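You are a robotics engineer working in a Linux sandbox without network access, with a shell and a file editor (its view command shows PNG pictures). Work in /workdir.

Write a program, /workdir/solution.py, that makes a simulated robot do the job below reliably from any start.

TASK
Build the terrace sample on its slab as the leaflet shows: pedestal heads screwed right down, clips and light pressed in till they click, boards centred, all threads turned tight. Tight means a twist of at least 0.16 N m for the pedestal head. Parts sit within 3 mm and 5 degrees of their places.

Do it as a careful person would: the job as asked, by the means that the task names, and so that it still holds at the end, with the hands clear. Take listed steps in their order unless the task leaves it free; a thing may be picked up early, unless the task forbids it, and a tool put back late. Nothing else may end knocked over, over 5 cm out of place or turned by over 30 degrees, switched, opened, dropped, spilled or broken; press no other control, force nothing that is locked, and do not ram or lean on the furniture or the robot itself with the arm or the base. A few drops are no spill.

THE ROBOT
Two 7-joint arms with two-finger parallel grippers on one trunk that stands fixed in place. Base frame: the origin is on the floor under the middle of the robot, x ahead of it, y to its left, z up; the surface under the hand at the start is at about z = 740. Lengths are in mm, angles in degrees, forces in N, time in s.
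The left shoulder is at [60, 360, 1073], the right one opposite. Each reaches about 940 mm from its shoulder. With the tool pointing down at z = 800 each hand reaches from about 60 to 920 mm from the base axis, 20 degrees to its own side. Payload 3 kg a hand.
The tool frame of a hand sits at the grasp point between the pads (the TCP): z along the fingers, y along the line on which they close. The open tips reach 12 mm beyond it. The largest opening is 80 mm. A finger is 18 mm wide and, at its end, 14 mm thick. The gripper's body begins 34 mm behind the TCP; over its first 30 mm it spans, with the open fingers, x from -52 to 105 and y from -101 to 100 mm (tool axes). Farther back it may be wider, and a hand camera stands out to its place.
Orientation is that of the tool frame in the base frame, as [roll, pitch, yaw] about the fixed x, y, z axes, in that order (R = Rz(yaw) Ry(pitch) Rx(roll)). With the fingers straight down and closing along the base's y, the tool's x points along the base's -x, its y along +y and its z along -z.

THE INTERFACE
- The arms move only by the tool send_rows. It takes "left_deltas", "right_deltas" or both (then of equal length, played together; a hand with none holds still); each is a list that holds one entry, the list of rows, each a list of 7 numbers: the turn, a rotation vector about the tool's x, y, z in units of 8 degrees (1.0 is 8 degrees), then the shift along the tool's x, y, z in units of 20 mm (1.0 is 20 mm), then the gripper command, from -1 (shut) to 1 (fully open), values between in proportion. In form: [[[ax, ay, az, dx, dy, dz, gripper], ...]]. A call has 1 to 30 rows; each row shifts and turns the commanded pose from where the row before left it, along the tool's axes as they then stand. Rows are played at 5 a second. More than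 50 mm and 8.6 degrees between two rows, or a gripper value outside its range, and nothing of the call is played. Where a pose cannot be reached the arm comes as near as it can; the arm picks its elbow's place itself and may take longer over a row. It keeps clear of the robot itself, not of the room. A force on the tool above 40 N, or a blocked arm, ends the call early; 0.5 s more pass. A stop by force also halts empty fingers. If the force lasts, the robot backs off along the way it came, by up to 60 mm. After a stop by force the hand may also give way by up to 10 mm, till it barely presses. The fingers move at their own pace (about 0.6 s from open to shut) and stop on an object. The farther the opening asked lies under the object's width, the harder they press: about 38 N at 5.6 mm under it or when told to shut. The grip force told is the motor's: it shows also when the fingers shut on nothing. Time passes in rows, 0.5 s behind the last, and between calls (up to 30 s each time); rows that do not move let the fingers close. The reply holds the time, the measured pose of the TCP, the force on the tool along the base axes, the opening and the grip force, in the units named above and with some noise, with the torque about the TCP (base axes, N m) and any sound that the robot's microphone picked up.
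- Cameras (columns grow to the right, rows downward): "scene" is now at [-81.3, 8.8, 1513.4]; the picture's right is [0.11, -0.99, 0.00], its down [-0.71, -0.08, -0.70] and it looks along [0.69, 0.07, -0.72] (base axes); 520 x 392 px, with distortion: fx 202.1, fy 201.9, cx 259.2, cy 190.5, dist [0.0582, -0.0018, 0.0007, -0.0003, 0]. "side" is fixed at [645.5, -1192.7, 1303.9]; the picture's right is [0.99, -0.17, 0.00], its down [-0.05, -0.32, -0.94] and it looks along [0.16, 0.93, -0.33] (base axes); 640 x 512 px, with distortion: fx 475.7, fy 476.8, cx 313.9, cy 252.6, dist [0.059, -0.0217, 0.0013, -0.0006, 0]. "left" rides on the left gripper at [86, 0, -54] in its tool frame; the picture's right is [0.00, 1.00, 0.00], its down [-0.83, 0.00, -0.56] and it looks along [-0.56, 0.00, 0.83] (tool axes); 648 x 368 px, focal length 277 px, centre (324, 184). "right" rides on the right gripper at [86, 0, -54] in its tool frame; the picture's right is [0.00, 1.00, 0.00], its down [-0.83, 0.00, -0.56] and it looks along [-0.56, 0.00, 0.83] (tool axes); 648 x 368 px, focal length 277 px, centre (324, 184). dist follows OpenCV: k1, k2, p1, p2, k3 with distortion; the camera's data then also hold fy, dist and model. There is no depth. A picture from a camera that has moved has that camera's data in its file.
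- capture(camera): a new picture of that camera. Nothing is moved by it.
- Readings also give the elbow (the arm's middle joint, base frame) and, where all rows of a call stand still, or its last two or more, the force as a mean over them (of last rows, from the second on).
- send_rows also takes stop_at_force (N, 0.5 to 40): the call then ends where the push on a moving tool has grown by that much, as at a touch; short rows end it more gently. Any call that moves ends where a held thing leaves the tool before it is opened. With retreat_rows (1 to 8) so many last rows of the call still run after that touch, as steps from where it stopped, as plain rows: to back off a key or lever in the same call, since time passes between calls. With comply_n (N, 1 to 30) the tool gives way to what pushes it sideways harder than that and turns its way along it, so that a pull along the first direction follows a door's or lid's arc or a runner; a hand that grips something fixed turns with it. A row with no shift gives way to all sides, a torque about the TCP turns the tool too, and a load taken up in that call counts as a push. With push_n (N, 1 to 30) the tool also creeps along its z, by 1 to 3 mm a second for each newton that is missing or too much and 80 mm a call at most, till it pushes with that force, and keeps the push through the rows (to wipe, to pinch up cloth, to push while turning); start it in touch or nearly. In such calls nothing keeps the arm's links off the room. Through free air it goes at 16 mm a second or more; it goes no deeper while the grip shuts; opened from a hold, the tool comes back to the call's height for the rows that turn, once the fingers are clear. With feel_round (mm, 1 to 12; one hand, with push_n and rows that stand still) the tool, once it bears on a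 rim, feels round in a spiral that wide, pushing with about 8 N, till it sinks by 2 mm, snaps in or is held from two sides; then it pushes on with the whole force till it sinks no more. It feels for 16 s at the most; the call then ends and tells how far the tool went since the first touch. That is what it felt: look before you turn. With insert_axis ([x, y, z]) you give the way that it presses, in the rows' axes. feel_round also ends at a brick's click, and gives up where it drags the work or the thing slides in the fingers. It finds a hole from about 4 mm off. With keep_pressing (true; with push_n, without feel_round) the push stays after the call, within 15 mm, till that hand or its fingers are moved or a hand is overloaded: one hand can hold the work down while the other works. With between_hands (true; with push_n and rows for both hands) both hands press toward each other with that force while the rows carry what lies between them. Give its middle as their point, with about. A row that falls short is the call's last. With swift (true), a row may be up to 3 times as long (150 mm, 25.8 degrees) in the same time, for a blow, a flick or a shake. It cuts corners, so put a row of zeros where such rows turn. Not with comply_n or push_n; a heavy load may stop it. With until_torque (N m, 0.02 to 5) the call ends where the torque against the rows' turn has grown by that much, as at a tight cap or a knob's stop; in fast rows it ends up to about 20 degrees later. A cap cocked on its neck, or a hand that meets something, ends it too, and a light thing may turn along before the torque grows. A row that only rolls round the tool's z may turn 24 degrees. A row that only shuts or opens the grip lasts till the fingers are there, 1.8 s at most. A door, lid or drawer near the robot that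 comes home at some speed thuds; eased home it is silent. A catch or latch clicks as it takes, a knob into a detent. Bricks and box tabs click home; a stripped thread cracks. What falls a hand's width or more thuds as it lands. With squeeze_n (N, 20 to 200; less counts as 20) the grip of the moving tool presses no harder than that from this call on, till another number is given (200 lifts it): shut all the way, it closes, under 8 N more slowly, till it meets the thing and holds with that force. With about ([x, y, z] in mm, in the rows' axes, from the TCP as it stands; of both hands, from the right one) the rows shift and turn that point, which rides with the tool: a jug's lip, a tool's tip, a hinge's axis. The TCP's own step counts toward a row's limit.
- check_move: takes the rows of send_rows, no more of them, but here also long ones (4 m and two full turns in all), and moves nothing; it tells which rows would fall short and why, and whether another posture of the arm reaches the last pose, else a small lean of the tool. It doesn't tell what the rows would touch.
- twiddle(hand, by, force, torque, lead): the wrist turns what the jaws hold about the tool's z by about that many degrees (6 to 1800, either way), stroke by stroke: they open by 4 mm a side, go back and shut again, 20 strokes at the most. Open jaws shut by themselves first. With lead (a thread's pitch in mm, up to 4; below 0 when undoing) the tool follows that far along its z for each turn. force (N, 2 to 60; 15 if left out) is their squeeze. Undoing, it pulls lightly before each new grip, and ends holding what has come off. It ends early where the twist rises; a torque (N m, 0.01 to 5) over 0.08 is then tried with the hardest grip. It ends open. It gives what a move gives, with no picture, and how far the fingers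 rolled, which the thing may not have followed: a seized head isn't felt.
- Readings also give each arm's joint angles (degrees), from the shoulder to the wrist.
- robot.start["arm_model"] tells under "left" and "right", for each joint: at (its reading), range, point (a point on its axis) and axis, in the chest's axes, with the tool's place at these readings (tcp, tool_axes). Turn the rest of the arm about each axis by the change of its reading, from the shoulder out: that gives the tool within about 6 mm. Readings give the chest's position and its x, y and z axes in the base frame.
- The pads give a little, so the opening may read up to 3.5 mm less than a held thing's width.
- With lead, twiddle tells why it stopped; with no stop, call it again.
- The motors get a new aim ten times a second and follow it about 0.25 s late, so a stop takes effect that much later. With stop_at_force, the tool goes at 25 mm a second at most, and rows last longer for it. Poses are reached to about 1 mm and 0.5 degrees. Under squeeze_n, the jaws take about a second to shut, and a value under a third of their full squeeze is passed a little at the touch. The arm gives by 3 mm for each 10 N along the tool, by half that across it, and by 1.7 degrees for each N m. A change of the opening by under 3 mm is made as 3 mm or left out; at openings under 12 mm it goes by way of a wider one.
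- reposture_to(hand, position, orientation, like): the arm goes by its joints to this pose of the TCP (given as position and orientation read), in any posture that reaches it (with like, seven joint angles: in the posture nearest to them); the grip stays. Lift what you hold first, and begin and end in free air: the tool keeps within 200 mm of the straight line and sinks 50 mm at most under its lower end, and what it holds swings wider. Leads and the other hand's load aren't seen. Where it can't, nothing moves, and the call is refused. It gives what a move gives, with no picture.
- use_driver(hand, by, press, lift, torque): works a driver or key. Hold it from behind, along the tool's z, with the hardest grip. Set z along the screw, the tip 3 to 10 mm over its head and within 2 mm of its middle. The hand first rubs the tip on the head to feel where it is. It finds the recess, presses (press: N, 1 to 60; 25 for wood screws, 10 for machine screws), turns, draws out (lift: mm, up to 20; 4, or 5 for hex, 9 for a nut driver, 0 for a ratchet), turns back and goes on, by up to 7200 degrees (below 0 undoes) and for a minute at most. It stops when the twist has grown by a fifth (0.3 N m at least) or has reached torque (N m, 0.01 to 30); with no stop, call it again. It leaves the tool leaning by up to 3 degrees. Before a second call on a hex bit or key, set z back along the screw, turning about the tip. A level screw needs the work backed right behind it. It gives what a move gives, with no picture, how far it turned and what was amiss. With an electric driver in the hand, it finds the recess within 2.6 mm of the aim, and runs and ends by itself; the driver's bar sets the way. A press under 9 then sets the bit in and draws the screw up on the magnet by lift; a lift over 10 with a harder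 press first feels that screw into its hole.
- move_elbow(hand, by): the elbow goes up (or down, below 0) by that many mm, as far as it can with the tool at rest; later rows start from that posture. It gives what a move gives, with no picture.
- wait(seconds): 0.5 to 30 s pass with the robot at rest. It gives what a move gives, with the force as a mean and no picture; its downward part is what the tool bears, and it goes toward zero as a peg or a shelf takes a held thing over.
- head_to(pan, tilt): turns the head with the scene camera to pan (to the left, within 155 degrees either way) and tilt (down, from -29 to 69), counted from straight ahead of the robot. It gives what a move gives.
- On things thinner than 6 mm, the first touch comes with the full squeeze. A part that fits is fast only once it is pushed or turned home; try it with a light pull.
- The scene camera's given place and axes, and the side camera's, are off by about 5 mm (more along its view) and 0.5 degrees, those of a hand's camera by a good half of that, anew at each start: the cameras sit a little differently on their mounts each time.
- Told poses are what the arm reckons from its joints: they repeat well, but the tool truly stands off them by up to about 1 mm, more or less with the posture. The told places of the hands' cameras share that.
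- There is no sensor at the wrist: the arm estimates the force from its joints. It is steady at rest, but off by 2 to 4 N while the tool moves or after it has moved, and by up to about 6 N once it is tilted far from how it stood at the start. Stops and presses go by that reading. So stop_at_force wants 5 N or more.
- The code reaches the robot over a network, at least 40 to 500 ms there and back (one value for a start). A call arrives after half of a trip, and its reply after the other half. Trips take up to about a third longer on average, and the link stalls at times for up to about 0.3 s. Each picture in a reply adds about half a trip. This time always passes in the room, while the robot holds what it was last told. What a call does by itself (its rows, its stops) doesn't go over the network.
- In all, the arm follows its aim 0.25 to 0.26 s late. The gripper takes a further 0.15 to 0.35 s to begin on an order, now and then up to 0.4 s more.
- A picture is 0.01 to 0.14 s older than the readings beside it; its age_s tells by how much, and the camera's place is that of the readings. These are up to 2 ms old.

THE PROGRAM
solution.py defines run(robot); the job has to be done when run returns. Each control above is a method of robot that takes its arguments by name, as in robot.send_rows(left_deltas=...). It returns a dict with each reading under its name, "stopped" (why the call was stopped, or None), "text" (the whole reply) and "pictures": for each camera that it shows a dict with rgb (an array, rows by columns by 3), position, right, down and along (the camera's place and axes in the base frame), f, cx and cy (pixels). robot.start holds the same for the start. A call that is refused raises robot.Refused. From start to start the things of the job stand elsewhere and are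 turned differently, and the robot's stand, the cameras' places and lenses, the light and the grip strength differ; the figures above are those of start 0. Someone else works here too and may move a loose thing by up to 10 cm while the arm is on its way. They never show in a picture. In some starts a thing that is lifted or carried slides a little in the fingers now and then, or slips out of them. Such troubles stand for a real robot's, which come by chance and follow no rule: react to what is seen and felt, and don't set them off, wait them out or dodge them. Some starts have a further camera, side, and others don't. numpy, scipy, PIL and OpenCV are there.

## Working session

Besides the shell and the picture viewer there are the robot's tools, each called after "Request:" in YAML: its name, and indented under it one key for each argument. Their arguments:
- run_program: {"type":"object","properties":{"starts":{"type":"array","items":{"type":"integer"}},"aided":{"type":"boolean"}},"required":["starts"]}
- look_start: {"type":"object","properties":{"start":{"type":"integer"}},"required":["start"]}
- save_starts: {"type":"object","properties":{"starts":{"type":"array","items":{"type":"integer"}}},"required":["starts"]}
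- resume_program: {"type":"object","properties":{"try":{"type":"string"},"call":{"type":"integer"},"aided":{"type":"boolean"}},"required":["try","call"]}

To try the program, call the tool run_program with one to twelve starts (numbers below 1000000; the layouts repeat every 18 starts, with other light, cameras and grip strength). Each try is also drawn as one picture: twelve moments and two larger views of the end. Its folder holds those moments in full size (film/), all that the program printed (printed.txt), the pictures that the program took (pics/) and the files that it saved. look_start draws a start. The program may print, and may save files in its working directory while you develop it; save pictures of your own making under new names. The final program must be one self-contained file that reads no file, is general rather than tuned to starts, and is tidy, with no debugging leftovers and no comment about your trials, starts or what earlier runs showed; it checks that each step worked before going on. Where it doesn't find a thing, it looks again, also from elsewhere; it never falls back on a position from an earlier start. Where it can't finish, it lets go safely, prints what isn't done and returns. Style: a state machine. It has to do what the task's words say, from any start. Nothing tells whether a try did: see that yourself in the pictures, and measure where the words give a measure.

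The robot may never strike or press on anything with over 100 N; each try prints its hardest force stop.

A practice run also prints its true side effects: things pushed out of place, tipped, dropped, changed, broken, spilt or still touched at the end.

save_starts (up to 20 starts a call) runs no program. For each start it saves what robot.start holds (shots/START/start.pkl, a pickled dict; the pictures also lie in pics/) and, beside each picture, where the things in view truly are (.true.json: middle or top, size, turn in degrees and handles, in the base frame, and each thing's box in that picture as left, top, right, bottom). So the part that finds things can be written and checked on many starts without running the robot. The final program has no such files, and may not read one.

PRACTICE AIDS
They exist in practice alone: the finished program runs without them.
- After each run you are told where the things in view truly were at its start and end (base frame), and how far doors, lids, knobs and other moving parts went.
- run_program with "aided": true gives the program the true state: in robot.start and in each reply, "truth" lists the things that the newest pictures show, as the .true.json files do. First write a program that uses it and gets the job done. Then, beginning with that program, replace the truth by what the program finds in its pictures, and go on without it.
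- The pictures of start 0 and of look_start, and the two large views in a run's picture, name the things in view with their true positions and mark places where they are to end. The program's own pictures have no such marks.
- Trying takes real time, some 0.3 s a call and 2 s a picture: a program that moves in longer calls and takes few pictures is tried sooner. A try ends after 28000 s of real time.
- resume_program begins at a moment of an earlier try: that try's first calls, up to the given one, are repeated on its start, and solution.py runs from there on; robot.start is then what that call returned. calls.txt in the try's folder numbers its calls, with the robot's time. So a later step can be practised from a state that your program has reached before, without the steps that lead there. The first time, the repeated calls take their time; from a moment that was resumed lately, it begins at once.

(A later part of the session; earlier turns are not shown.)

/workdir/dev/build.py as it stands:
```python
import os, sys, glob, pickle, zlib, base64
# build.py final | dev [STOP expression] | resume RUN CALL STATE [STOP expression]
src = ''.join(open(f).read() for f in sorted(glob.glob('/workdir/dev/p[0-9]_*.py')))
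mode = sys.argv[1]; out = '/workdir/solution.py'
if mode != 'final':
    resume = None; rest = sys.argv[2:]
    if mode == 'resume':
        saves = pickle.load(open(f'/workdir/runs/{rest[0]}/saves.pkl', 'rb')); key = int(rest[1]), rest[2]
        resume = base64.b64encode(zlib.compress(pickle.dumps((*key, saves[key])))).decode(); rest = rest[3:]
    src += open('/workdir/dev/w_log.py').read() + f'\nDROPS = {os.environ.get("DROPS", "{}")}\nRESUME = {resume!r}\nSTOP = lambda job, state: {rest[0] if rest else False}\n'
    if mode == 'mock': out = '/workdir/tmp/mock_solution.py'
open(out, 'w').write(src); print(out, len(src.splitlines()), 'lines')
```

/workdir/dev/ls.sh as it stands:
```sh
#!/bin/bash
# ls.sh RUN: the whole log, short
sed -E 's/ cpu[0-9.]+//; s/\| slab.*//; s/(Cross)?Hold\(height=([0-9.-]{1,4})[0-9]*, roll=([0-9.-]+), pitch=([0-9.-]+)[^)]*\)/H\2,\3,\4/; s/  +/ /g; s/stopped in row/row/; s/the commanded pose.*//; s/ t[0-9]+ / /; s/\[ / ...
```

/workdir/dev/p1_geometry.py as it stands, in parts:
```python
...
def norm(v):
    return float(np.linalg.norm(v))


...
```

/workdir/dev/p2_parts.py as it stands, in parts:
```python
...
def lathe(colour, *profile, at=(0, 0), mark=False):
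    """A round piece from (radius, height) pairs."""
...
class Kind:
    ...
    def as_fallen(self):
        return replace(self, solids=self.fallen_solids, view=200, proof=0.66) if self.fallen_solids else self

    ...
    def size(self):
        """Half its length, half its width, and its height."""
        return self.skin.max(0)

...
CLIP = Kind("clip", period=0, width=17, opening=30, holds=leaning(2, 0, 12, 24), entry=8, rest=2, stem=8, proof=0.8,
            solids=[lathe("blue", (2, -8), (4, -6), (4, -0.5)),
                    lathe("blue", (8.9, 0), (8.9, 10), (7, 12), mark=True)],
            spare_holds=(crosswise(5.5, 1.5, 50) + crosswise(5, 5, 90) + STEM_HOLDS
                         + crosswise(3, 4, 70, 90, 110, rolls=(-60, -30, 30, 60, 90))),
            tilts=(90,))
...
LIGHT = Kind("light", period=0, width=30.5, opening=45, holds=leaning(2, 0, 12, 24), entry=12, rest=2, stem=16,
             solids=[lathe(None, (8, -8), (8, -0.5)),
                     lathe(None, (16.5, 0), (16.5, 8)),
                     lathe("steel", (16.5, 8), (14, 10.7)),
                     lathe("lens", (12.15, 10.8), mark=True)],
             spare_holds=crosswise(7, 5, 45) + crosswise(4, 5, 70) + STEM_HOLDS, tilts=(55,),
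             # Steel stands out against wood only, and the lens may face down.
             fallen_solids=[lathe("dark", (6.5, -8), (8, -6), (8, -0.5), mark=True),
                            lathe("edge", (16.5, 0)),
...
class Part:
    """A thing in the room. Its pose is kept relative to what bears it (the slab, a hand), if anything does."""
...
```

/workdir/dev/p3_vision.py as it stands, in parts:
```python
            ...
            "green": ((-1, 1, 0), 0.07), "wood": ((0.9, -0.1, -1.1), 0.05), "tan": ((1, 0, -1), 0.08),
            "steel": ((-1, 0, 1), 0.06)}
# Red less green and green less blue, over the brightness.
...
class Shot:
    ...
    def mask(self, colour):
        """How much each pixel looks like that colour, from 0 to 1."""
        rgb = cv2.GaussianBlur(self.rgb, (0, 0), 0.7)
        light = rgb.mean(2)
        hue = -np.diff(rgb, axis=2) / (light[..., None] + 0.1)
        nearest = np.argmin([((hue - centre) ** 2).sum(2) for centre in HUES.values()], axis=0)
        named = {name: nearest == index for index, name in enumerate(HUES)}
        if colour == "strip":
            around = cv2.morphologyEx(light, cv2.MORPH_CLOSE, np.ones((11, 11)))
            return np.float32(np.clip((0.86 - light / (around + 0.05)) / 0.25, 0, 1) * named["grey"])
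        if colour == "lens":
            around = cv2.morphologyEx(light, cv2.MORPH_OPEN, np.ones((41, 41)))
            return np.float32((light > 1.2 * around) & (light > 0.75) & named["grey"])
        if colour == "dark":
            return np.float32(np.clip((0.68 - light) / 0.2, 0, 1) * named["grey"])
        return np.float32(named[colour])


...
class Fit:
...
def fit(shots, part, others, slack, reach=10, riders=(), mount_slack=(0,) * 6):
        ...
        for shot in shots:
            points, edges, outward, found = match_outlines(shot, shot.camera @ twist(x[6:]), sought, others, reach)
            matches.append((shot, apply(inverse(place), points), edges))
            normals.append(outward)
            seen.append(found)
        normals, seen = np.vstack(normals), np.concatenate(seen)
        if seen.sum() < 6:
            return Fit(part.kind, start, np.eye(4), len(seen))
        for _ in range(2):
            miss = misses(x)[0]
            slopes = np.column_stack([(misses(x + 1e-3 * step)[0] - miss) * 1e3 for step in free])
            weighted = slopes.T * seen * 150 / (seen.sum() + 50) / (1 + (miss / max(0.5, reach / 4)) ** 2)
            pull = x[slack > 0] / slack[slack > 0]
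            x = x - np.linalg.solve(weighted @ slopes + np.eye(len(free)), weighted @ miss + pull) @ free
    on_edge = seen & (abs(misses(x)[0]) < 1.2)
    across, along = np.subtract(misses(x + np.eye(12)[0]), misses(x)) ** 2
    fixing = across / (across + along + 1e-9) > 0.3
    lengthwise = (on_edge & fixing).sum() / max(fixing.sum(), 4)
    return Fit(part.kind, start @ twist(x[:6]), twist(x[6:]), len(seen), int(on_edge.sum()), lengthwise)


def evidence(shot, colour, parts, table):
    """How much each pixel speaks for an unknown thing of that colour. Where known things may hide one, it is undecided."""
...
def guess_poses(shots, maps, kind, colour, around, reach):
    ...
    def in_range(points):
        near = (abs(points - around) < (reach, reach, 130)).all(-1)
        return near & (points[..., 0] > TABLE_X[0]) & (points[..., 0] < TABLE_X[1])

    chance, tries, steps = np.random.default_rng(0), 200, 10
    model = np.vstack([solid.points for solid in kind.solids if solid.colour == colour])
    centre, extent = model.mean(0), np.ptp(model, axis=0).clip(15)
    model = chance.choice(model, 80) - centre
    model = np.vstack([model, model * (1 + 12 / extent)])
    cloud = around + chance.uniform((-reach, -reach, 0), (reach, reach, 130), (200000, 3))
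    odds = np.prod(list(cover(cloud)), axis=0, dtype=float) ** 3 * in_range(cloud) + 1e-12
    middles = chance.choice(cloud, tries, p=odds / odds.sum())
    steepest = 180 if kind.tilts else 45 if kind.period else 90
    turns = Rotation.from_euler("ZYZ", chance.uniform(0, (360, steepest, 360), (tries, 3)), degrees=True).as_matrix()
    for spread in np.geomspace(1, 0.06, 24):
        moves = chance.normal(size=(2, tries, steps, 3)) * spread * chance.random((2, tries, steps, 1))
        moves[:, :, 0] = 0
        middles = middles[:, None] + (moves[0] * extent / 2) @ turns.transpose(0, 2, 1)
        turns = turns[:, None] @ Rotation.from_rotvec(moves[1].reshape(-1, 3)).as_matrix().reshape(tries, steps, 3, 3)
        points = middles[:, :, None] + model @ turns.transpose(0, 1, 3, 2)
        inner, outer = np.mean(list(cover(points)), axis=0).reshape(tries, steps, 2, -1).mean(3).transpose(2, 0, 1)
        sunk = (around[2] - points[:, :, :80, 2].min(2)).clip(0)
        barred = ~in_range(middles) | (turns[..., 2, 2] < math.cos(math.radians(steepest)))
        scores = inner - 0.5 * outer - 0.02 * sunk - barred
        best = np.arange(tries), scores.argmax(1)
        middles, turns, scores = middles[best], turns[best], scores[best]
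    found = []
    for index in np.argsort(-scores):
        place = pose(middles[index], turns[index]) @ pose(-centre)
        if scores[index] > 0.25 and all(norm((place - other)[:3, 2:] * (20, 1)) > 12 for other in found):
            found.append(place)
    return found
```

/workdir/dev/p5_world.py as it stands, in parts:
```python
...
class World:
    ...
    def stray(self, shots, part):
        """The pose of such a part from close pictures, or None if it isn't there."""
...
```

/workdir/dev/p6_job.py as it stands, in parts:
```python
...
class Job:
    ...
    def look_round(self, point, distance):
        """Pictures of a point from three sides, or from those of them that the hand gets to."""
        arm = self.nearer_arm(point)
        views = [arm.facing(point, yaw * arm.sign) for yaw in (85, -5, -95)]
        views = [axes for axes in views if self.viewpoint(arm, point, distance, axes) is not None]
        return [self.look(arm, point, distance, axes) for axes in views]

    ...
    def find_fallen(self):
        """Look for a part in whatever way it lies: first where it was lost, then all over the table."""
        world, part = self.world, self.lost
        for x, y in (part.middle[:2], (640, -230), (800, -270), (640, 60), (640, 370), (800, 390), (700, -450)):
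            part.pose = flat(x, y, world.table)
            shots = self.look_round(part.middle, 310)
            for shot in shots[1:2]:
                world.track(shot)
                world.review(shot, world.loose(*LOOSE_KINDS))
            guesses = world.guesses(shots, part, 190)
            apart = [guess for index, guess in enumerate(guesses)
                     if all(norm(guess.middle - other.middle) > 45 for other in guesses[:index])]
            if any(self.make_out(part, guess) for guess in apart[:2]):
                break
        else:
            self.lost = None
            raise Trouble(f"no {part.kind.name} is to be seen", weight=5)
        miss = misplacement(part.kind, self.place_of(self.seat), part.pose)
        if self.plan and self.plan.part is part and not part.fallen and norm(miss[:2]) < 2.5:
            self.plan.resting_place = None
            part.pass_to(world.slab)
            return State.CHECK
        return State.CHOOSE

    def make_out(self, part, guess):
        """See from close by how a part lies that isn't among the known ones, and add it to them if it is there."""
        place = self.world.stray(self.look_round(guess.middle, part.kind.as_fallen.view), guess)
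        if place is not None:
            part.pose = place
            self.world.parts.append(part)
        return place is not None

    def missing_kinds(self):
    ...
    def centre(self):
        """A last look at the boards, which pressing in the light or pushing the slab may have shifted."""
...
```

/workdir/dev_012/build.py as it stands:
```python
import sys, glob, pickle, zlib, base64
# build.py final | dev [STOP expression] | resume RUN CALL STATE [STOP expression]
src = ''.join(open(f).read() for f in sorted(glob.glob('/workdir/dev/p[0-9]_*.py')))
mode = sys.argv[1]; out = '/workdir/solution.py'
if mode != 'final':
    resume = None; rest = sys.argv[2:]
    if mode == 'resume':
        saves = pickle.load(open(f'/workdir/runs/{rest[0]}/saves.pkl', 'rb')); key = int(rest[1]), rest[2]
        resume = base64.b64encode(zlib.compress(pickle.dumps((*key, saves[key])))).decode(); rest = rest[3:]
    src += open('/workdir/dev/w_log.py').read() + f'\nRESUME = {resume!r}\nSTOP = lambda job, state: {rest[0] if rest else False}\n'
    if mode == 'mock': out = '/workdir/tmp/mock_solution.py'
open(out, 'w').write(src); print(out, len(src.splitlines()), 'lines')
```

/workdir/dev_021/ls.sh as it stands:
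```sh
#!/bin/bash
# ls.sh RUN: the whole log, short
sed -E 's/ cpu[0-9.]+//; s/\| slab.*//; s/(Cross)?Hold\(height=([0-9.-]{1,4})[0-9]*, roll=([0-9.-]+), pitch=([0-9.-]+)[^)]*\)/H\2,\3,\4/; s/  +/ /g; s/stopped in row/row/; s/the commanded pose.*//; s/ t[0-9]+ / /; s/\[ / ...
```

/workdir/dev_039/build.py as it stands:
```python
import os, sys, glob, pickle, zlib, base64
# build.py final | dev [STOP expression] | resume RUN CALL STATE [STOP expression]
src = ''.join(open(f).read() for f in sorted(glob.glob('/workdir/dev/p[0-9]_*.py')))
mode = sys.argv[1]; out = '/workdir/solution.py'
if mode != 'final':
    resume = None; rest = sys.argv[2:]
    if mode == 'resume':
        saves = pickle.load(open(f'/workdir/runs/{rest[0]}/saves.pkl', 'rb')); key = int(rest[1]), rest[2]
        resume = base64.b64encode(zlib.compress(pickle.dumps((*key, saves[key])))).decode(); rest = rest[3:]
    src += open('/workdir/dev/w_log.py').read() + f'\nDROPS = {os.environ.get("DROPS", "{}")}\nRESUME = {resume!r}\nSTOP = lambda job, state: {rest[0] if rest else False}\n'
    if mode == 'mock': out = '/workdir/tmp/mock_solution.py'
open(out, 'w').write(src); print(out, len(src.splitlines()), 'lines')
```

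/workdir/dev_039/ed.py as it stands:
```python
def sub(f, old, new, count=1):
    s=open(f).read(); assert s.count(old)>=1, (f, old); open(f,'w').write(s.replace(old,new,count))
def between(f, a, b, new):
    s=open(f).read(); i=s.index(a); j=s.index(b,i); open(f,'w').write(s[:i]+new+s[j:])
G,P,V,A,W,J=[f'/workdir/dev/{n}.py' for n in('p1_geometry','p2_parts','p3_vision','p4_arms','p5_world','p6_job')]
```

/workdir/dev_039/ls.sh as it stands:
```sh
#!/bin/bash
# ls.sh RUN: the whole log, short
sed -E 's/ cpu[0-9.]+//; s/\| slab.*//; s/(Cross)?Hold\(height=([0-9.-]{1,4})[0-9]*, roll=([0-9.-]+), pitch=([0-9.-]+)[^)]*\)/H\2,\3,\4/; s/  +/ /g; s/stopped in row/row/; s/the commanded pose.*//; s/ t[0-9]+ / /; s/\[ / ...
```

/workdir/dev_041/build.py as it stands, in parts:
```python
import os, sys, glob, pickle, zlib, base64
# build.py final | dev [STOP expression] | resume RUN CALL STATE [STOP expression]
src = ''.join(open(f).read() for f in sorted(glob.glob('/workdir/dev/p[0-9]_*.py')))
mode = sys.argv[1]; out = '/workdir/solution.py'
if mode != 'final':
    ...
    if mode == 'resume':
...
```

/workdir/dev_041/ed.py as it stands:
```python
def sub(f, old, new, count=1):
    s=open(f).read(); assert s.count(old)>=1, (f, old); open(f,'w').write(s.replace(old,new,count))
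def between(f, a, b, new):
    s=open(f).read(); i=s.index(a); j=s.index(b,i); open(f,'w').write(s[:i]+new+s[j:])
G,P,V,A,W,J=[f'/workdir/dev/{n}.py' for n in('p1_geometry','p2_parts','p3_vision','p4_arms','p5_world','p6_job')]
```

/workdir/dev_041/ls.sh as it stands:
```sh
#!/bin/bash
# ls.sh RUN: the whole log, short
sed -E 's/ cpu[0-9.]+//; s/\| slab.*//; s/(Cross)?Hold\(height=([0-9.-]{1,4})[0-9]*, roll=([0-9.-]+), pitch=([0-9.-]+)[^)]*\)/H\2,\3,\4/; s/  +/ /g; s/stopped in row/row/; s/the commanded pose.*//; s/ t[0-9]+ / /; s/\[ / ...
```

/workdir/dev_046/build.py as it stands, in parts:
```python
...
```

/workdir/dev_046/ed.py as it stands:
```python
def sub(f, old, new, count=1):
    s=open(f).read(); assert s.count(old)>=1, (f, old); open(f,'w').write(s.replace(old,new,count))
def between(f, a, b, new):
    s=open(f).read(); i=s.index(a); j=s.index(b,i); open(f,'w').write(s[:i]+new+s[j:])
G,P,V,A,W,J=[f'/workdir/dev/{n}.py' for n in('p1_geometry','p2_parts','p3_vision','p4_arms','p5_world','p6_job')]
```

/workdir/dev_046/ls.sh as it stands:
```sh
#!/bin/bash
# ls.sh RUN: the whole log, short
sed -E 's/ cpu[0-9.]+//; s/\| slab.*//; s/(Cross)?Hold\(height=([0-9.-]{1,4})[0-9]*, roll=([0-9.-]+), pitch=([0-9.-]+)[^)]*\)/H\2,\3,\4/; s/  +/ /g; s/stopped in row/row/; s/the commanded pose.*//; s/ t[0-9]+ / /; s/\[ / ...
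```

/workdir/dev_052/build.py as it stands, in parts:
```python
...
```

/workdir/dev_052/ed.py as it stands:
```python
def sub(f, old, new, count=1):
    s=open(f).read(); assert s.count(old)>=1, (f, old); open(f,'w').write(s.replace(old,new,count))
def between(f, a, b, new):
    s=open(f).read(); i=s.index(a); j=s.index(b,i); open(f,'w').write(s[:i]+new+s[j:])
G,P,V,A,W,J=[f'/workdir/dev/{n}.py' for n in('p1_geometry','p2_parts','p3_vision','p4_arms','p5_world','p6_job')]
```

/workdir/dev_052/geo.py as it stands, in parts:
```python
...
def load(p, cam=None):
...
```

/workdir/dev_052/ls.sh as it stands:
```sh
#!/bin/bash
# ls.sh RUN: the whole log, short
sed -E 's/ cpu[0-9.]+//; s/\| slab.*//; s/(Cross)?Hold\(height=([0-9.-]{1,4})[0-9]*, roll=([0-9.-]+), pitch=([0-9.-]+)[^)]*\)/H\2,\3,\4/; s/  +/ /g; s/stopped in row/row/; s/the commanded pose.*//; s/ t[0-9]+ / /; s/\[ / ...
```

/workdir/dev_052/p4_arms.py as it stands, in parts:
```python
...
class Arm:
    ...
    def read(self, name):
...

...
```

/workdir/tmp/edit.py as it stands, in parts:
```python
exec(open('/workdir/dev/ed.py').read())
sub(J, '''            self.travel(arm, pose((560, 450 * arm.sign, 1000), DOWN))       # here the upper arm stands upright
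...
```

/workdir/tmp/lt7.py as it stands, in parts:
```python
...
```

View /workdir/tmp/v.png

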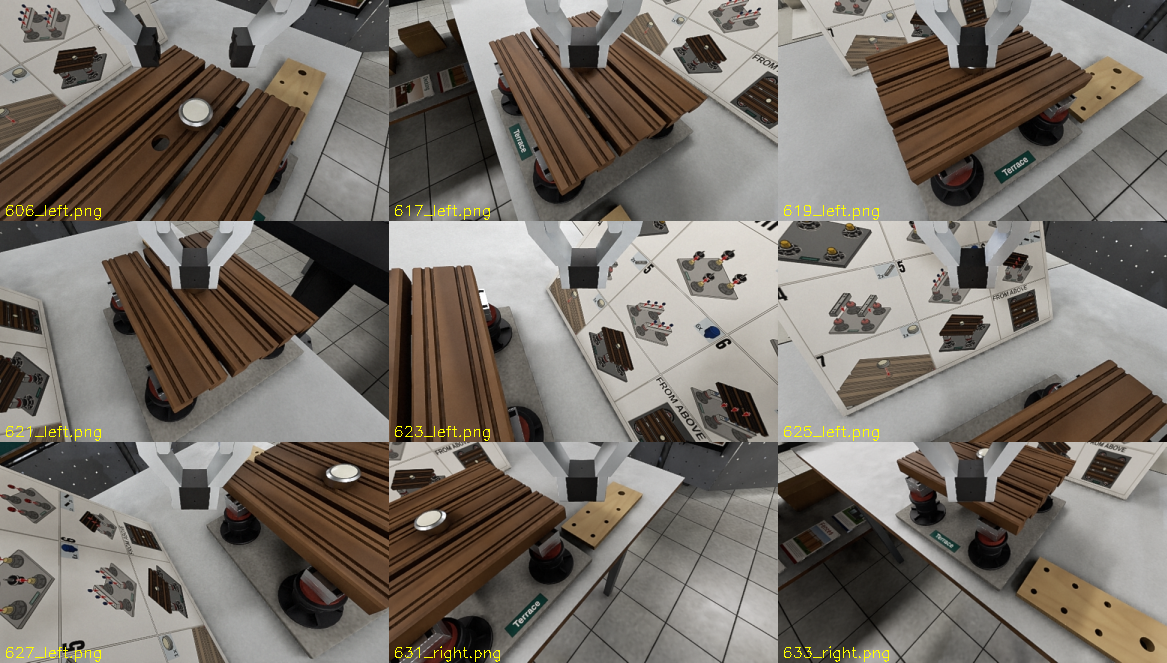

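```bash
cd /workdir && python3 - <<'E'
exec(open('/workdir/dev/ed.py').read())
sub(J,'''        place = self.world.stray(self.look_round(guess.middle, part.kind.as_fallen.view), guess)
        if place is not None:
            part.pose = place
            self.world.parts.append(part)
        return place is not None
''','''        for _ in range(2):
            place = self.world.stray(self.look_round(guess.middle, part.kind.as_fallen.view), guess)
            if place is None:
                break
            expected, guess = guess, Part(part.kind, place)
            if norm(guess.middle - expected.middle) < 15 + part.kind.size[0]:     # else not all views show it well
                part.pose = place
                self.world.parts.append(part)
                return True
        return False
''')
sub(J,'''        world, part = self.world, self.lost
        for x, y in''','''        world, part = self.world, self.lost
        for arm in self.arms:
            arm.opening = 80    # shut fingers would hide the same spot from every side
        for x, y in''')
E
DROPS="{19:[0.9,0.99,0.99]}" python3 dev/build.py resume 052_start257 524 CHOOSE
```

```text
/workdir/solution.py 2074 lines
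```

Request:
resume_program:
  try: "052_start257"
  call: 524

```text
start 257: the program ran to its end; ended at 1152 s after 126 calls; force stops 0; side effects: none; picture: runs/055_start257/film.png
truly, at the start (base frame, mm): pedestal slab middle [738.0, 57.0, 766.0], turned -89.0 degrees; joist pad middle [689.0, -286.0, 744.0], turned -85.0 degrees; joist pad middle [593.0, -388.0, 744.0], turned -77.0 degrees; joist pad middle [754.0, -299.0, 744.0], turned -84.0 degrees; joist pad middle [685.0, -358.0, 744.0], turned -105.0 degrees; aluminium joist middle [941.0, 368.0, 752.0], turned -36.0 degrees; aluminium joist middle [855.0, -242.0, 752.0], turned 1.0 degrees; reeded teak board middle [566.0, 365.0, 750.0], turned -90.0 degrees; drilled teak board middle [784.0, 333.0, 750.0], turned -84.0 degrees; reeded teak board middle [643.0, 390.0, 750.0], turned -88.0 degrees; pedestal head middle [710.0, -123.0, 766.0], turned -92.0 degrees; pedestal head middle [694.0, -217.0, 766.0], turned -85.0 degrees; pedestal head middle [788.0, -133.0, 766.0], turned -88.0 degrees; pedestal head middle [781.0, -219.0, 766.0], turned -94.0 degrees; board clip middle [576.0, -122.0, 754.0], turned -88.0 degrees; board clip middle [577.0, -170.0, 754.0], turned -88.0 degrees
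truly, at the end (base frame, mm): pedestal slab middle [720.0, 58.0, 766.0], turned -89.0 degrees; joist pad middle [808.0, -21.0, 807.0], turned -69.0 degrees; joist pad middle [631.0, 137.0, 807.0], turned -53.0 degrees; joist pad middle [632.0, -23.0, 807.0], turned -74.0 degrees; aluminium joist middle [718.0, 137.0, 823.0], turned -89.0 degrees; aluminium joist middle [720.0, -21.0, 823.0], turned -89.0 degrees; reeded teak board middle [785.0, 58.0, 846.0], turned -89.0 degrees; drilled teak board middle [719.0, 58.0, 846.0], turned -89.0 degrees; reeded teak board middle [653.0, 57.0, 846.0], turned -90.0 degrees; pedestal head middle [807.0, 139.0, 804.0], turned -64.0 degrees; pedestal head middle [631.0, 137.0, 804.0], turned -34.0 degrees; pedestal head middle [633.0, -23.0, 804.0], turned -71.0 degrees; pedestal head middle [809.0, -21.0, 804.0], turned -62.0 degrees; marker light middle [719.0, 58.0, 858.0], turned -55.0 degrees; clip holder middle [603.0, -200.0, 746.0], turned -88.0 degrees
35 log lines; last: [648] t1152 PARK>DONE cpu0.0
CARRY: the light left the fingers
CARRY: the light left the fingers
CARRY: the light left the fingers
```

```bash
cd /workdir && dev/ls.sh 055_start257 | grep -v "^ ~"; DROPS="{19:[0.68,0.6]}" python3 dev/build.py resume 052_start257 524 CHOOSE
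```

```text
[524] CHOOSE>SIGHT seat19 right light [605.9 -270.5 750.8] H2,0,0 turn 30 cost 0 
[524] SIGHT>GRASP light [605.8 -270. 750.8] (no truth)
 ! practice drop at [676.8, 56.0, 938.7]
CARRY: the light left the fingers
[535] FIND_FALLEN>CHOOSE light [666.7 2.2 860.7] (no truth) 
[548] CHOOSE>SIGHT seat19 left light [666.7 2.2 860.7] H2,0,0 turn 210 cost 0 
[548] SIGHT>GRASP light [665.6 4.7 863. ] (no truth)
 ! practice drop at [678.8, 56.2, 940.3]
CARRY: the light left the fingers
[562] FIND_FALLEN>CHOOSE light [676.8 59.6 857. ] (no truth) 
[574] CHOOSE>SIGHT seat19 left light [676.8 59.6 857. ] H2,0,0 turn 60 cost 0 
[574] SIGHT>GRASP light [676.8 59.3 857. ] (no truth)
 ! practice drop at [677.3, 57.5, 939.4]
CARRY: the light left the fingers
[584] FIND_FALLEN>CHOOSE light [676.7 61.8 857.1] (no truth) 
[596] CHOOSE>SIGHT seat19 left light [676.7 61.8 857.1] H2,0,0 turn 30 cost 0 
[596] SIGHT>GRASP light [676.8 61.7 857. ] (no truth)
[605] LOWER>PRESS off [0.6 -0.1 0.7] F[2.1 -0.1 1.1]
[617] CHECK>CHOOSE light [676.5 62.3 855.4] (no truth) 
[619] CHOOSE>RETURN_SLAB
[619] RETURN_SLAB>CENTRE 
[625] CENTRE>PARK 
[648] PARK>DONE
/workdir/solution.py 2074 lines
```

Request:
resume_program:
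  try: "052_start257"
  call: 524

```text
start 257: the program ran to its end; ended at 2409 s after 472 calls; force stops 0; side effects: none; picture: runs/056_start257/film.png
truly, at the start (base frame, mm): pedestal slab middle [738.0, 57.0, 766.0], turned -89.0 degrees; joist pad middle [689.0, -286.0, 744.0], turned -85.0 degrees; joist pad middle [593.0, -388.0, 744.0], turned -77.0 degrees; joist pad middle [754.0, -299.0, 744.0], turned -84.0 degrees; joist pad middle [685.0, -358.0, 744.0], turned -105.0 degrees; aluminium joist middle [941.0, 368.0, 752.0], turned -36.0 degrees; aluminium joist middle [855.0, -242.0, 752.0], turned 1.0 degrees; reeded teak board middle [566.0, 365.0, 750.0], turned -90.0 degrees; drilled teak board middle [784.0, 333.0, 750.0], turned -84.0 degrees; reeded teak board middle [643.0, 390.0, 750.0], turned -88.0 degrees; pedestal head middle [710.0, -123.0, 766.0], turned -92.0 degrees; pedestal head middle [694.0, -217.0, 766.0], turned -85.0 degrees; pedestal head middle [788.0, -133.0, 766.0], turned -88.0 degrees; pedestal head middle [781.0, -219.0, 766.0], turned -94.0 degrees; board clip middle [576.0, -122.0, 754.0], turned -88.0 degrees; board clip middle [577.0, -170.0, 754.0], turned -88.0 degrees
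truly, at the end (base frame, mm): pedestal slab middle [677.0, 57.0, 766.0], turned -90.0 degrees; joist pad middle [765.0, -22.0, 807.0], turned -70.0 degrees; joist pad middle [764.0, 138.0, 807.0], turned -47.0 degrees; joist pad middle [588.0, 136.0, 807.0], turned -53.0 degrees; joist pad middle [589.0, -23.0, 807.0], turned -74.0 degrees; aluminium joist middle [676.0, 138.0, 823.0], turned -90.0 degrees; aluminium joist middle [678.0, -22.0, 823.0], turned -90.0 degrees; reeded teak board middle [743.0, 58.0, 846.0], turned -89.0 degrees; drilled teak board middle [677.0, 57.0, 846.0], turned -89.0 degrees; reeded teak board middle [611.0, 57.0, 846.0], turned -89.0 degrees; pedestal head middle [764.0, 138.0, 804.0], turned -65.0 degrees; pedestal head middle [588.0, 137.0, 804.0], turned -34.0 degrees; pedestal head middle [590.0, -23.0, 804.0], turned -71.0 degrees; pedestal head middle [766.0, -22.0, 804.0], turned -63.0 degrees; marker light middle [702.0, -98.0, 749.0], turned -105.0 degrees; clip holder middle [603.0, -200.0, 746.0], turned -88.0 degrees
27 log lines; last: [994] t2409 PARK>DONE cpu0.0
CARRY: the light left the fingers
FIND_FALLEN: no light is to be seen
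FIND_FALLEN: no light is to be seen
FIND_FALLEN: no light is to be seen
Not done: light
```

```bash
cd /workdir && dev/ls.sh 056_start257 | grep -v "^ ~"
```

```text
[524] CHOOSE>SIGHT seat19 right light [605.9 -270.5 750.8] H2,0,0 turn 30 cost 0 
[524] SIGHT>GRASP light [605.8 -270. 750.8] (no truth)
 ! practice drop at [658.8, -24.6, 930.2]
CARRY: the light left the fingers
FIND_FALLEN: no light is to be seen
[535] FIND_FALLEN>RECOVER light [700. -450. 739.5] (no truth) 
[674] CHOOSE>SEARCH
[674] SEARCH>FIND_FALLEN 
FIND_FALLEN: no light is to be seen
[831] CHOOSE>SEARCH
[831] SEARCH>FIND_FALLEN 
FIND_FALLEN: no light is to be seen
Not done: light
[994] GIVE_UP>PARK
[994] PARK>DONE
```

```bash
cd /workdir && cat > tmp/crop.py <<'E'
import pickle, numpy as np, cv2, sys
rec=pickle.load(open(f'runs/{sys.argv[1]}/shots.pkl','rb'))
P=np.array(eval(sys.argv[2]),float); tiles=[]
for i,r in enumerate(rec):
    if r['call']<int(sys.argv[3]): continue
    p=r['pic']; d=P-np.array(p['position']); z=d@np.array(p['along']); u=p['cx']+p['f']*(d@np.array(p['right']))/z; v=p['cy']+p['f']*(d@np.array(p['down']))/z
    if 5<u<643 and 5<v<363 and 0<z<450 and len(tiles)<18:
        im=np.ascontiguousarray(cv2.imdecode(np.frombuffer(p['rgb'],np.uint8),1)[...,::-1])
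        t=cv2.resize(cv2.getRectSubPix(im,(90,90),(u,v))[::-1,::-1],(200,200),interpolation=cv2.INTER_CUBIC); cv2.putText(t,f"{r['call']} {z:.0f}",(3,15),0,0.5,(0,0,255),1); tiles.append(t)
while len(tiles)%6: tiles.append(tiles[0]*0)
cv2.imwrite('tmp/v.png',np.vstack([np.hstack(tiles[i:i+6]) for i in range(0,len(tiles),6)]))
E
python3 tmp/crop.py 056_start257 702,-98,749 535
```

```text
(no output)
```

View /workdir/tmp/v.png

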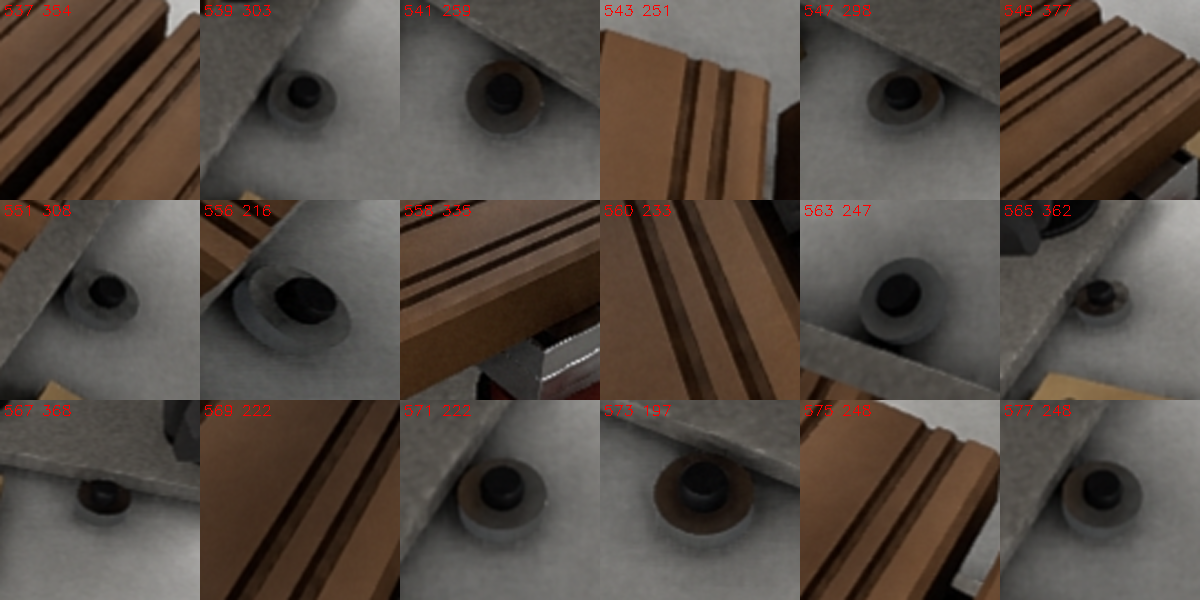

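```bash
cd /workdir && python3 - <<'E'
exec(open('/workdir/dev/ed.py').read())
sub(P,'lathe("dark", (6.5, -8)','lathe("black", (6.5, -8)')
sub(V,'''            "steel": ((-1, 0, 1), 0.06)}''','''            "steel": ((-1, 0, 1), 0.06), "black": ((-1 / 3, -1 / 3, -1 / 3), 0.035)}''')
sub(V,'''        if colour == "dark":
            return np.float32(np.clip((0.68 - light) / 0.2, 0, 1) * named["grey"])
''','''        if colour == "black":
            around = cv2.medianBlur(np.uint8(np.clip(light * 128, 0, 255)), 45) / 128
            return np.float32(np.clip((0.55 - light / (around + 0.02)) / 0.2, 0, 1) * named["grey"])
        if colour == "dark":
            return np.float32(np.clip((0.68 - light) / 0.2, 0, 1) * named["grey"])
''')
E
cat > tmp/lt8.py <<'E'
exec(open('/workdir/tmp/lt.py').read().split("if __name__")[0])
ims=[]
for run,cs in (('056_start257',(539,541,571,573)),('052_start257',(538,559))):
    shots,w=load(run,cs)
    for s in shots:
        m=evidence(s,'black',w.parts,w.table)[1:-1,1:-1]; im=np.uint8(np.clip(s.rgb*150,0,255))[...,::-1].copy(); im[...,1]=np.maximum(im[...,1],m*255); ims.append(cv2.resize(im,None,fx=.65,fy=.65))
cv2.imwrite('/workdir/tmp/v.png',np.vstack([np.hstack(ims[i:i+3]) for i in (0,3)]))
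E
python3 tmp/lt8.py; sed -i "s/^    T=.*/    T=eval(sys.argv[1])/" tmp/lt7.py; OMP_NUM_THREADS=1 python3 tmp/lt7.py "triples('056_start257')[:10]+triples('053_start257')+[t for t in triples('052_start257')[:8] if t[3]>300]"
```

```text
257 537 far  [702 -97 748] t175 67/75=0.89 L0.93 YES | [570 -38 749] t23 15/35=0.43 L0.74
257 543 near [925 -10 756] t44 22/55=0.40 L0.62
257 549 near [565 -24 750] t41 11/30=0.37 L0.64
257 556 near [587   4 759] t101 14/38=0.37 L0.53
257 563 far  [701 -97 749] t177 70/88=0.80 L0.80 YES | [603 -53 767] t99 18/42=0.43 L0.50
257 569 near [765 -64 841] t79 17/41=0.41 L0.48
257 575 near [702 -97 749] t174 78/84=0.93 L0.96 YES
257 581 far  [703 -93 751] t33 24/39=0.62 L0.64 | [ 915 -130  766] t118 19/31=0.61 L0.65
257 587 near [ 938 -109  858] t168 15/28=0.54 L0.53
257 593 near [702 -97 749] t177 86/97=0.89 L0.86 YES
257 538 far  [ 640 -251  760] t101 46/90=0.51 L0.57 | [567 -42 759] t103 21/59=0.36 L0.37
257 544 near [ 636 -247  763] t113 69/118=0.58 L0.64
257 550 near [ 633 -248  764] t105 50/109=0.46 L0.61
257 538 far  [ 635 -248  762] t138 51/96=0.53 L0.55 | [586 -59 769] t86 18/47=0.38 L0.36
257 557 far  [ 635 -251  766] t68 26/52=0.50 L0.57 | [771 -51 761] t91 16/38=0.42 L0.50
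257 575 far  [ 635 -253  763] t120 45/101=0.45 L0.61 | [ 924 -125  860] t140 41/93=0.44 L0.20
```

View /workdir/tmp/v.png

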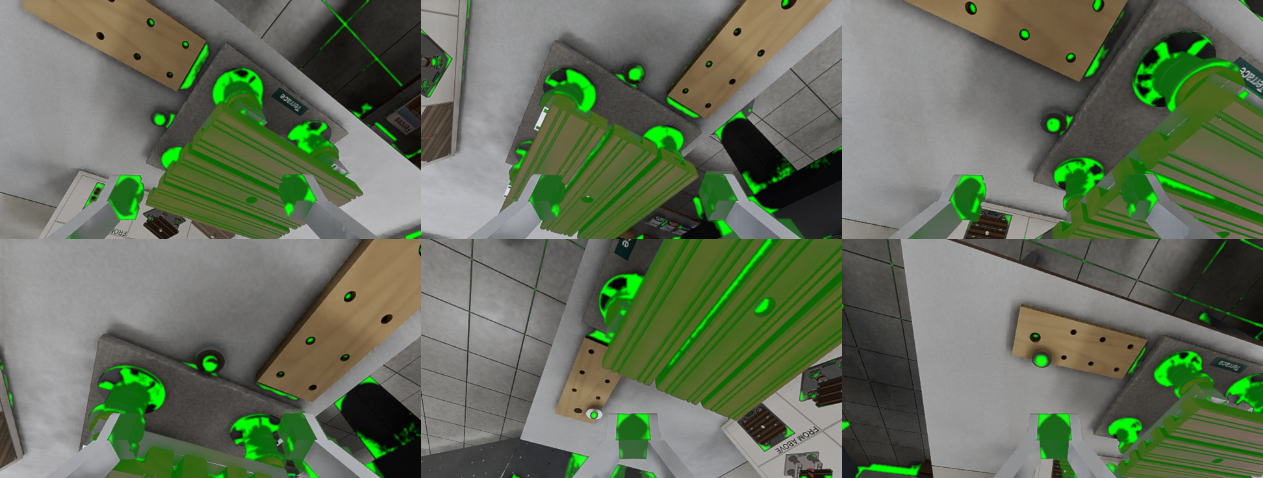

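```bash
cd /workdir && python3 - <<'E'
exec(open('/workdir/dev/ed.py').read())
sub(V,'''    steepest = 180 if kind.tilts else 45 if kind.period else 90
    turns = Rotation.from_euler("ZYZ", chance.uniform(0, (360, steepest, 360), (tries, 3)), degrees=True).as_matrix()
''','''    flattest = 170 if centre[2] < -3 else 0     # what is under a part shows only when that is upside down
    steepest = 180 if kind.tilts else 45 if kind.period else 90
    angles = chance.uniform((0, flattest, 0), (360, steepest, 360), (tries, 3))
    turns = Rotation.from_euler("ZYZ", angles, degrees=True).as_matrix()
''')
sub(V,'''        barred = ~in_range(middles) | (turns[..., 2, 2] < math.cos(math.radians(steepest)))
''','''        tilts = np.degrees(np.arccos(turns[..., 2, 2].clip(-1, 1)))
        barred = ~in_range(middles) | (tilts < flattest) | (tilts > steepest)
''')
E
python3 - <<'E'
exec(open('/workdir/dev/replay.py').read())
for k in (CLIP,LIGHT.as_fallen):
  for c in k.colours: print(k.name,c,np.vstack([s.points for s in k.solids if s.colour==c]).mean(0))
E
OMP_NUM_THREADS=1 python3 tmp/lt7.py "triples('056_start257')[:10]+triples('053_start257')+[t for t in triples('052_start257')[:8] if t[3]>300]+triples('055_start257')+triples('052_start261')[:16]"; python3 dev/build.py resume 056_start257 535 FIND_FALLEN; head -3 runs/056_start257/calls.txt
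```

```text
clip blue [-0.   0.   2.4]
light black [-0.   0.  -3.8]
light lens [-0.  -0.  10.8]
257 537 far  [702 -97 748] t175 67/74=0.91 L0.93 YES | [786 -29 769] t158 13/32=0.41 L0.68
257 543 near [925 -10 756] t44 22/55=0.40 L0.62
257 549 near [510 -18 760] t79 19/49=0.39 L0.13
257 556 near [594 -24 860] t162 47/147=0.32 L0.38
257 563 far  [701 -97 749] t177 71/88=0.81 L0.84 YES | [ 727 -194  861] t147 14/35=0.40 L0.47
257 569 near [702 -97 749] t173 71/90=0.79 L0.72 YES
257 575 near [702 -97 749] t175 79/84=0.94 L0.98 YES
257 581 far  [702 -97 749] t175 37/43=0.86 L0.92 YES | [ 915 -139  762] t84 32/78=0.41 L0.50
257 587 near [ 925 -105  831] t41 54/140=0.39 L0.34
257 593 near [702 -97 748] t176 85/97=0.88 L0.88 YES
257 538 far  [ 635 -251  761] t178 110/131=0.84 L0.87 YES | [772 -63 768] t142 19/26=0.73 L0.50 YES
257 544 near [ 635 -250  761] t177 158/175=0.90 L0.90 YES
257 550 near [ 635 -250  761] t178 152/175=0.87 L0.89 YES
257 538 far  [ 635 -251  761] t178 107/130=0.82 L0.85 YES | [772 -60 766] t144 17/26=0.65 L0.40
257 557 far  [ 635 -250  761] t177 107/116=0.92 L0.91 YES | [565 -56 759] t139 9/22=0.41 L0.17
257 575 far  [ 634 -251  761] t179 114/134=0.85 L0.87 YES | [ 924 -125  860] t140 41/93=0.44 L0.20
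257 538 far  [664   0 861] t20 48/73=0.66 L0.80 | [849  73 859] t59 31/64=0.48 L0.47
257 544 near [667   4 861] t9 54/84=0.64 L0.64
257 550 near [665   4 863] t0 71/83=0.86 L0.81 YES
257 564 far  [675  60 857] t4 50/71=0.70 L0.69 YES | [521 -46 861] t92 42/82=0.51 L0.30
257 570 near [676  59 857] t1 67/83=0.81 L0.82 YES
257 586 far  [675  62 858] t5 50/72=0.69 L0.72 YES | [869  86 857] t86 29/58=0.50 L0.46
257 592 near [676  61 857] t1 64/82=0.78 L0.78 YES
261 553 far  [778 -20 847] t170 22/38=0.58 L0.64 | [792  28 821] t175 12/23=0.52 L0.73
261 559 near [ 577 -192  842] t180 42/143=0.29 L0.25
261 566 near [571  -5 844] t160 24/36=0.67 L0.62 YES
261 573 far  [549 -45 801] t175 18/42=0.43 L0.53 | [ 485 -102  848] t80 14/48=0.29 L0.32
261 579 near [ 572 -217  853] t175 53/144=0.37 L0.42
261 585 near [ 583 -125  836] t165 65/171=0.38 L0.44
261 591 far  [ 911 -114  789] t91 34/69=0.49 L0.46 | [754 -85 833] t161 12/30=0.40 L0.56
261 597 near [ 848 -152  848] t169 34/80=0.42 L0.44
261 604 near [941 -25 825] t56 54/132=0.41 L0.44
261 611 far  [829  76 766] t156 6/7=0.86 L0.25 | [615 139 809] t169 12/23=0.52 L0.50
261 618 near [570  17 771] t159 33/91=0.36 L0.36
261 629 near [588  -8 822] t171 12/32=0.38 L0.52
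261 639 far  [795 239 850] t28 15/40=0.38 L0.41 | [627 193 767] t175 19/64=0.30 L0.33
261 645 near [859 165 798] t62 17/74=0.23 L0.09
261 651 near [867 495 858] t175 0/151=0.00 L0.00
261 657 far  [907 574 856] t170 13/28=0.46 L0.68 | [906 250 765] t136 31/54=0.57 L0.65
/workdir/solution.py 2080 lines
1 3.5 s send_rows
2 5.8 s send_rows
3 6.0 s capture
```

Request:
resume_program:
  try: "056_start257"
  call: 535

```text
start 257: the program ran to its end; ended at 1183 s after 104 calls; force stops 0; side effects: none; picture: runs/057_start257/film.png
truly, at the start (base frame, mm): pedestal slab middle [738.0, 57.0, 766.0], turned -89.0 degrees; joist pad middle [689.0, -286.0, 744.0], turned -85.0 degrees; joist pad middle [593.0, -388.0, 744.0], turned -77.0 degrees; joist pad middle [754.0, -299.0, 744.0], turned -84.0 degrees; joist pad middle [685.0, -358.0, 744.0], turned -105.0 degrees; aluminium joist middle [941.0, 368.0, 752.0], turned -36.0 degrees; aluminium joist middle [855.0, -242.0, 752.0], turned 1.0 degrees; reeded teak board middle [566.0, 365.0, 750.0], turned -90.0 degrees; drilled teak board middle [784.0, 333.0, 750.0], turned -84.0 degrees; reeded teak board middle [643.0, 390.0, 750.0], turned -88.0 degrees; pedestal head middle [710.0, -123.0, 766.0], turned -92.0 degrees; pedestal head middle [694.0, -217.0, 766.0], turned -85.0 degrees; pedestal head middle [788.0, -133.0, 766.0], turned -88.0 degrees; pedestal head middle [781.0, -219.0, 766.0], turned -94.0 degrees; board clip middle [576.0, -122.0, 754.0], turned -88.0 degrees; board clip middle [577.0, -170.0, 754.0], turned -88.0 degrees
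truly, at the end (base frame, mm): pedestal slab middle [718.0, 58.0, 766.0], turned -89.0 degrees; joist pad middle [807.0, -20.0, 807.0], turned -69.0 degrees; joist pad middle [628.0, 136.0, 807.0], turned -52.0 degrees; joist pad middle [631.0, -23.0, 807.0], turned -74.0 degrees; aluminium joist middle [716.0, 137.0, 823.0], turned -89.0 degrees; aluminium joist middle [718.0, -21.0, 823.0], turned -89.0 degrees; reeded teak board middle [783.0, 60.0, 846.0], turned -89.0 degrees; drilled teak board middle [717.0, 58.0, 846.0], turned -89.0 degrees; reeded teak board middle [651.0, 57.0, 846.0], turned -89.0 degrees; pedestal head middle [805.0, 140.0, 804.0], turned -64.0 degrees; pedestal head middle [629.0, 137.0, 804.0], turned -34.0 degrees; pedestal head middle [631.0, -23.0, 804.0], turned -71.0 degrees; pedestal head middle [807.0, -20.0, 804.0], turned -62.0 degrees; marker light middle [717.0, 58.0, 858.0], turned 140.0 degrees; clip holder middle [603.0, -200.0, 746.0], turned -88.0 degrees
21 log lines; last: [638] t1183 PARK>DONE cpu0.0
DRAG: the light had to be shifted
```

```bash
cd /workdir && dev/ls.sh 057_start257 | grep -v "^ ~"
```

```text
[535] FIND_FALLEN>CHOOSE light [702.7 -97.5 749.3] (no truth) 
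[547] CHOOSE>DRAG
DRAG: the light had to be shifted
[559] FIND_FALLEN>CHOOSE light [694.1 -117. 749.6] (no truth) 
[571] CHOOSE>SIGHT seat19 right light [694.1 -117. 749.6] StemH1.2,0,-15 turn 0 cost 77 
[571] SIGHT>GRASP light [694.1 -116.9 749.5] (no truth)
[582] CARRY>TURN_OVER
[582] TURN_OVER>CARRY
[595] LOWER>PRESS off [0.4 0.2 0.8] F[1.4 1.4 3.2]
[607] CHECK>CHOOSE light [676.8 57.9 855.4] (no truth) 
[609] CHOOSE>RETURN_SLAB
[609] RETURN_SLAB>CENTRE 
[615] CENTRE>PARK 
[638] PARK>DONE
```

```bash
cd /workdir && python3 dev/build.py final && awk 'length>125{print FNR": "length}' solution.py; grep -nE "open\(|truth|pickle|practice|DROPS|start [0-9]|trial run" solution.py; python3 -m pyflakes solution.py 2>&1 | head; python3 -c "import solution"; cp solution.py solution_058.py; rm -rf dev_058; cp -r dev dev_058
```

```text
/workdir/solution.py 1925 lines
python3.13: No module named pyflakes
```

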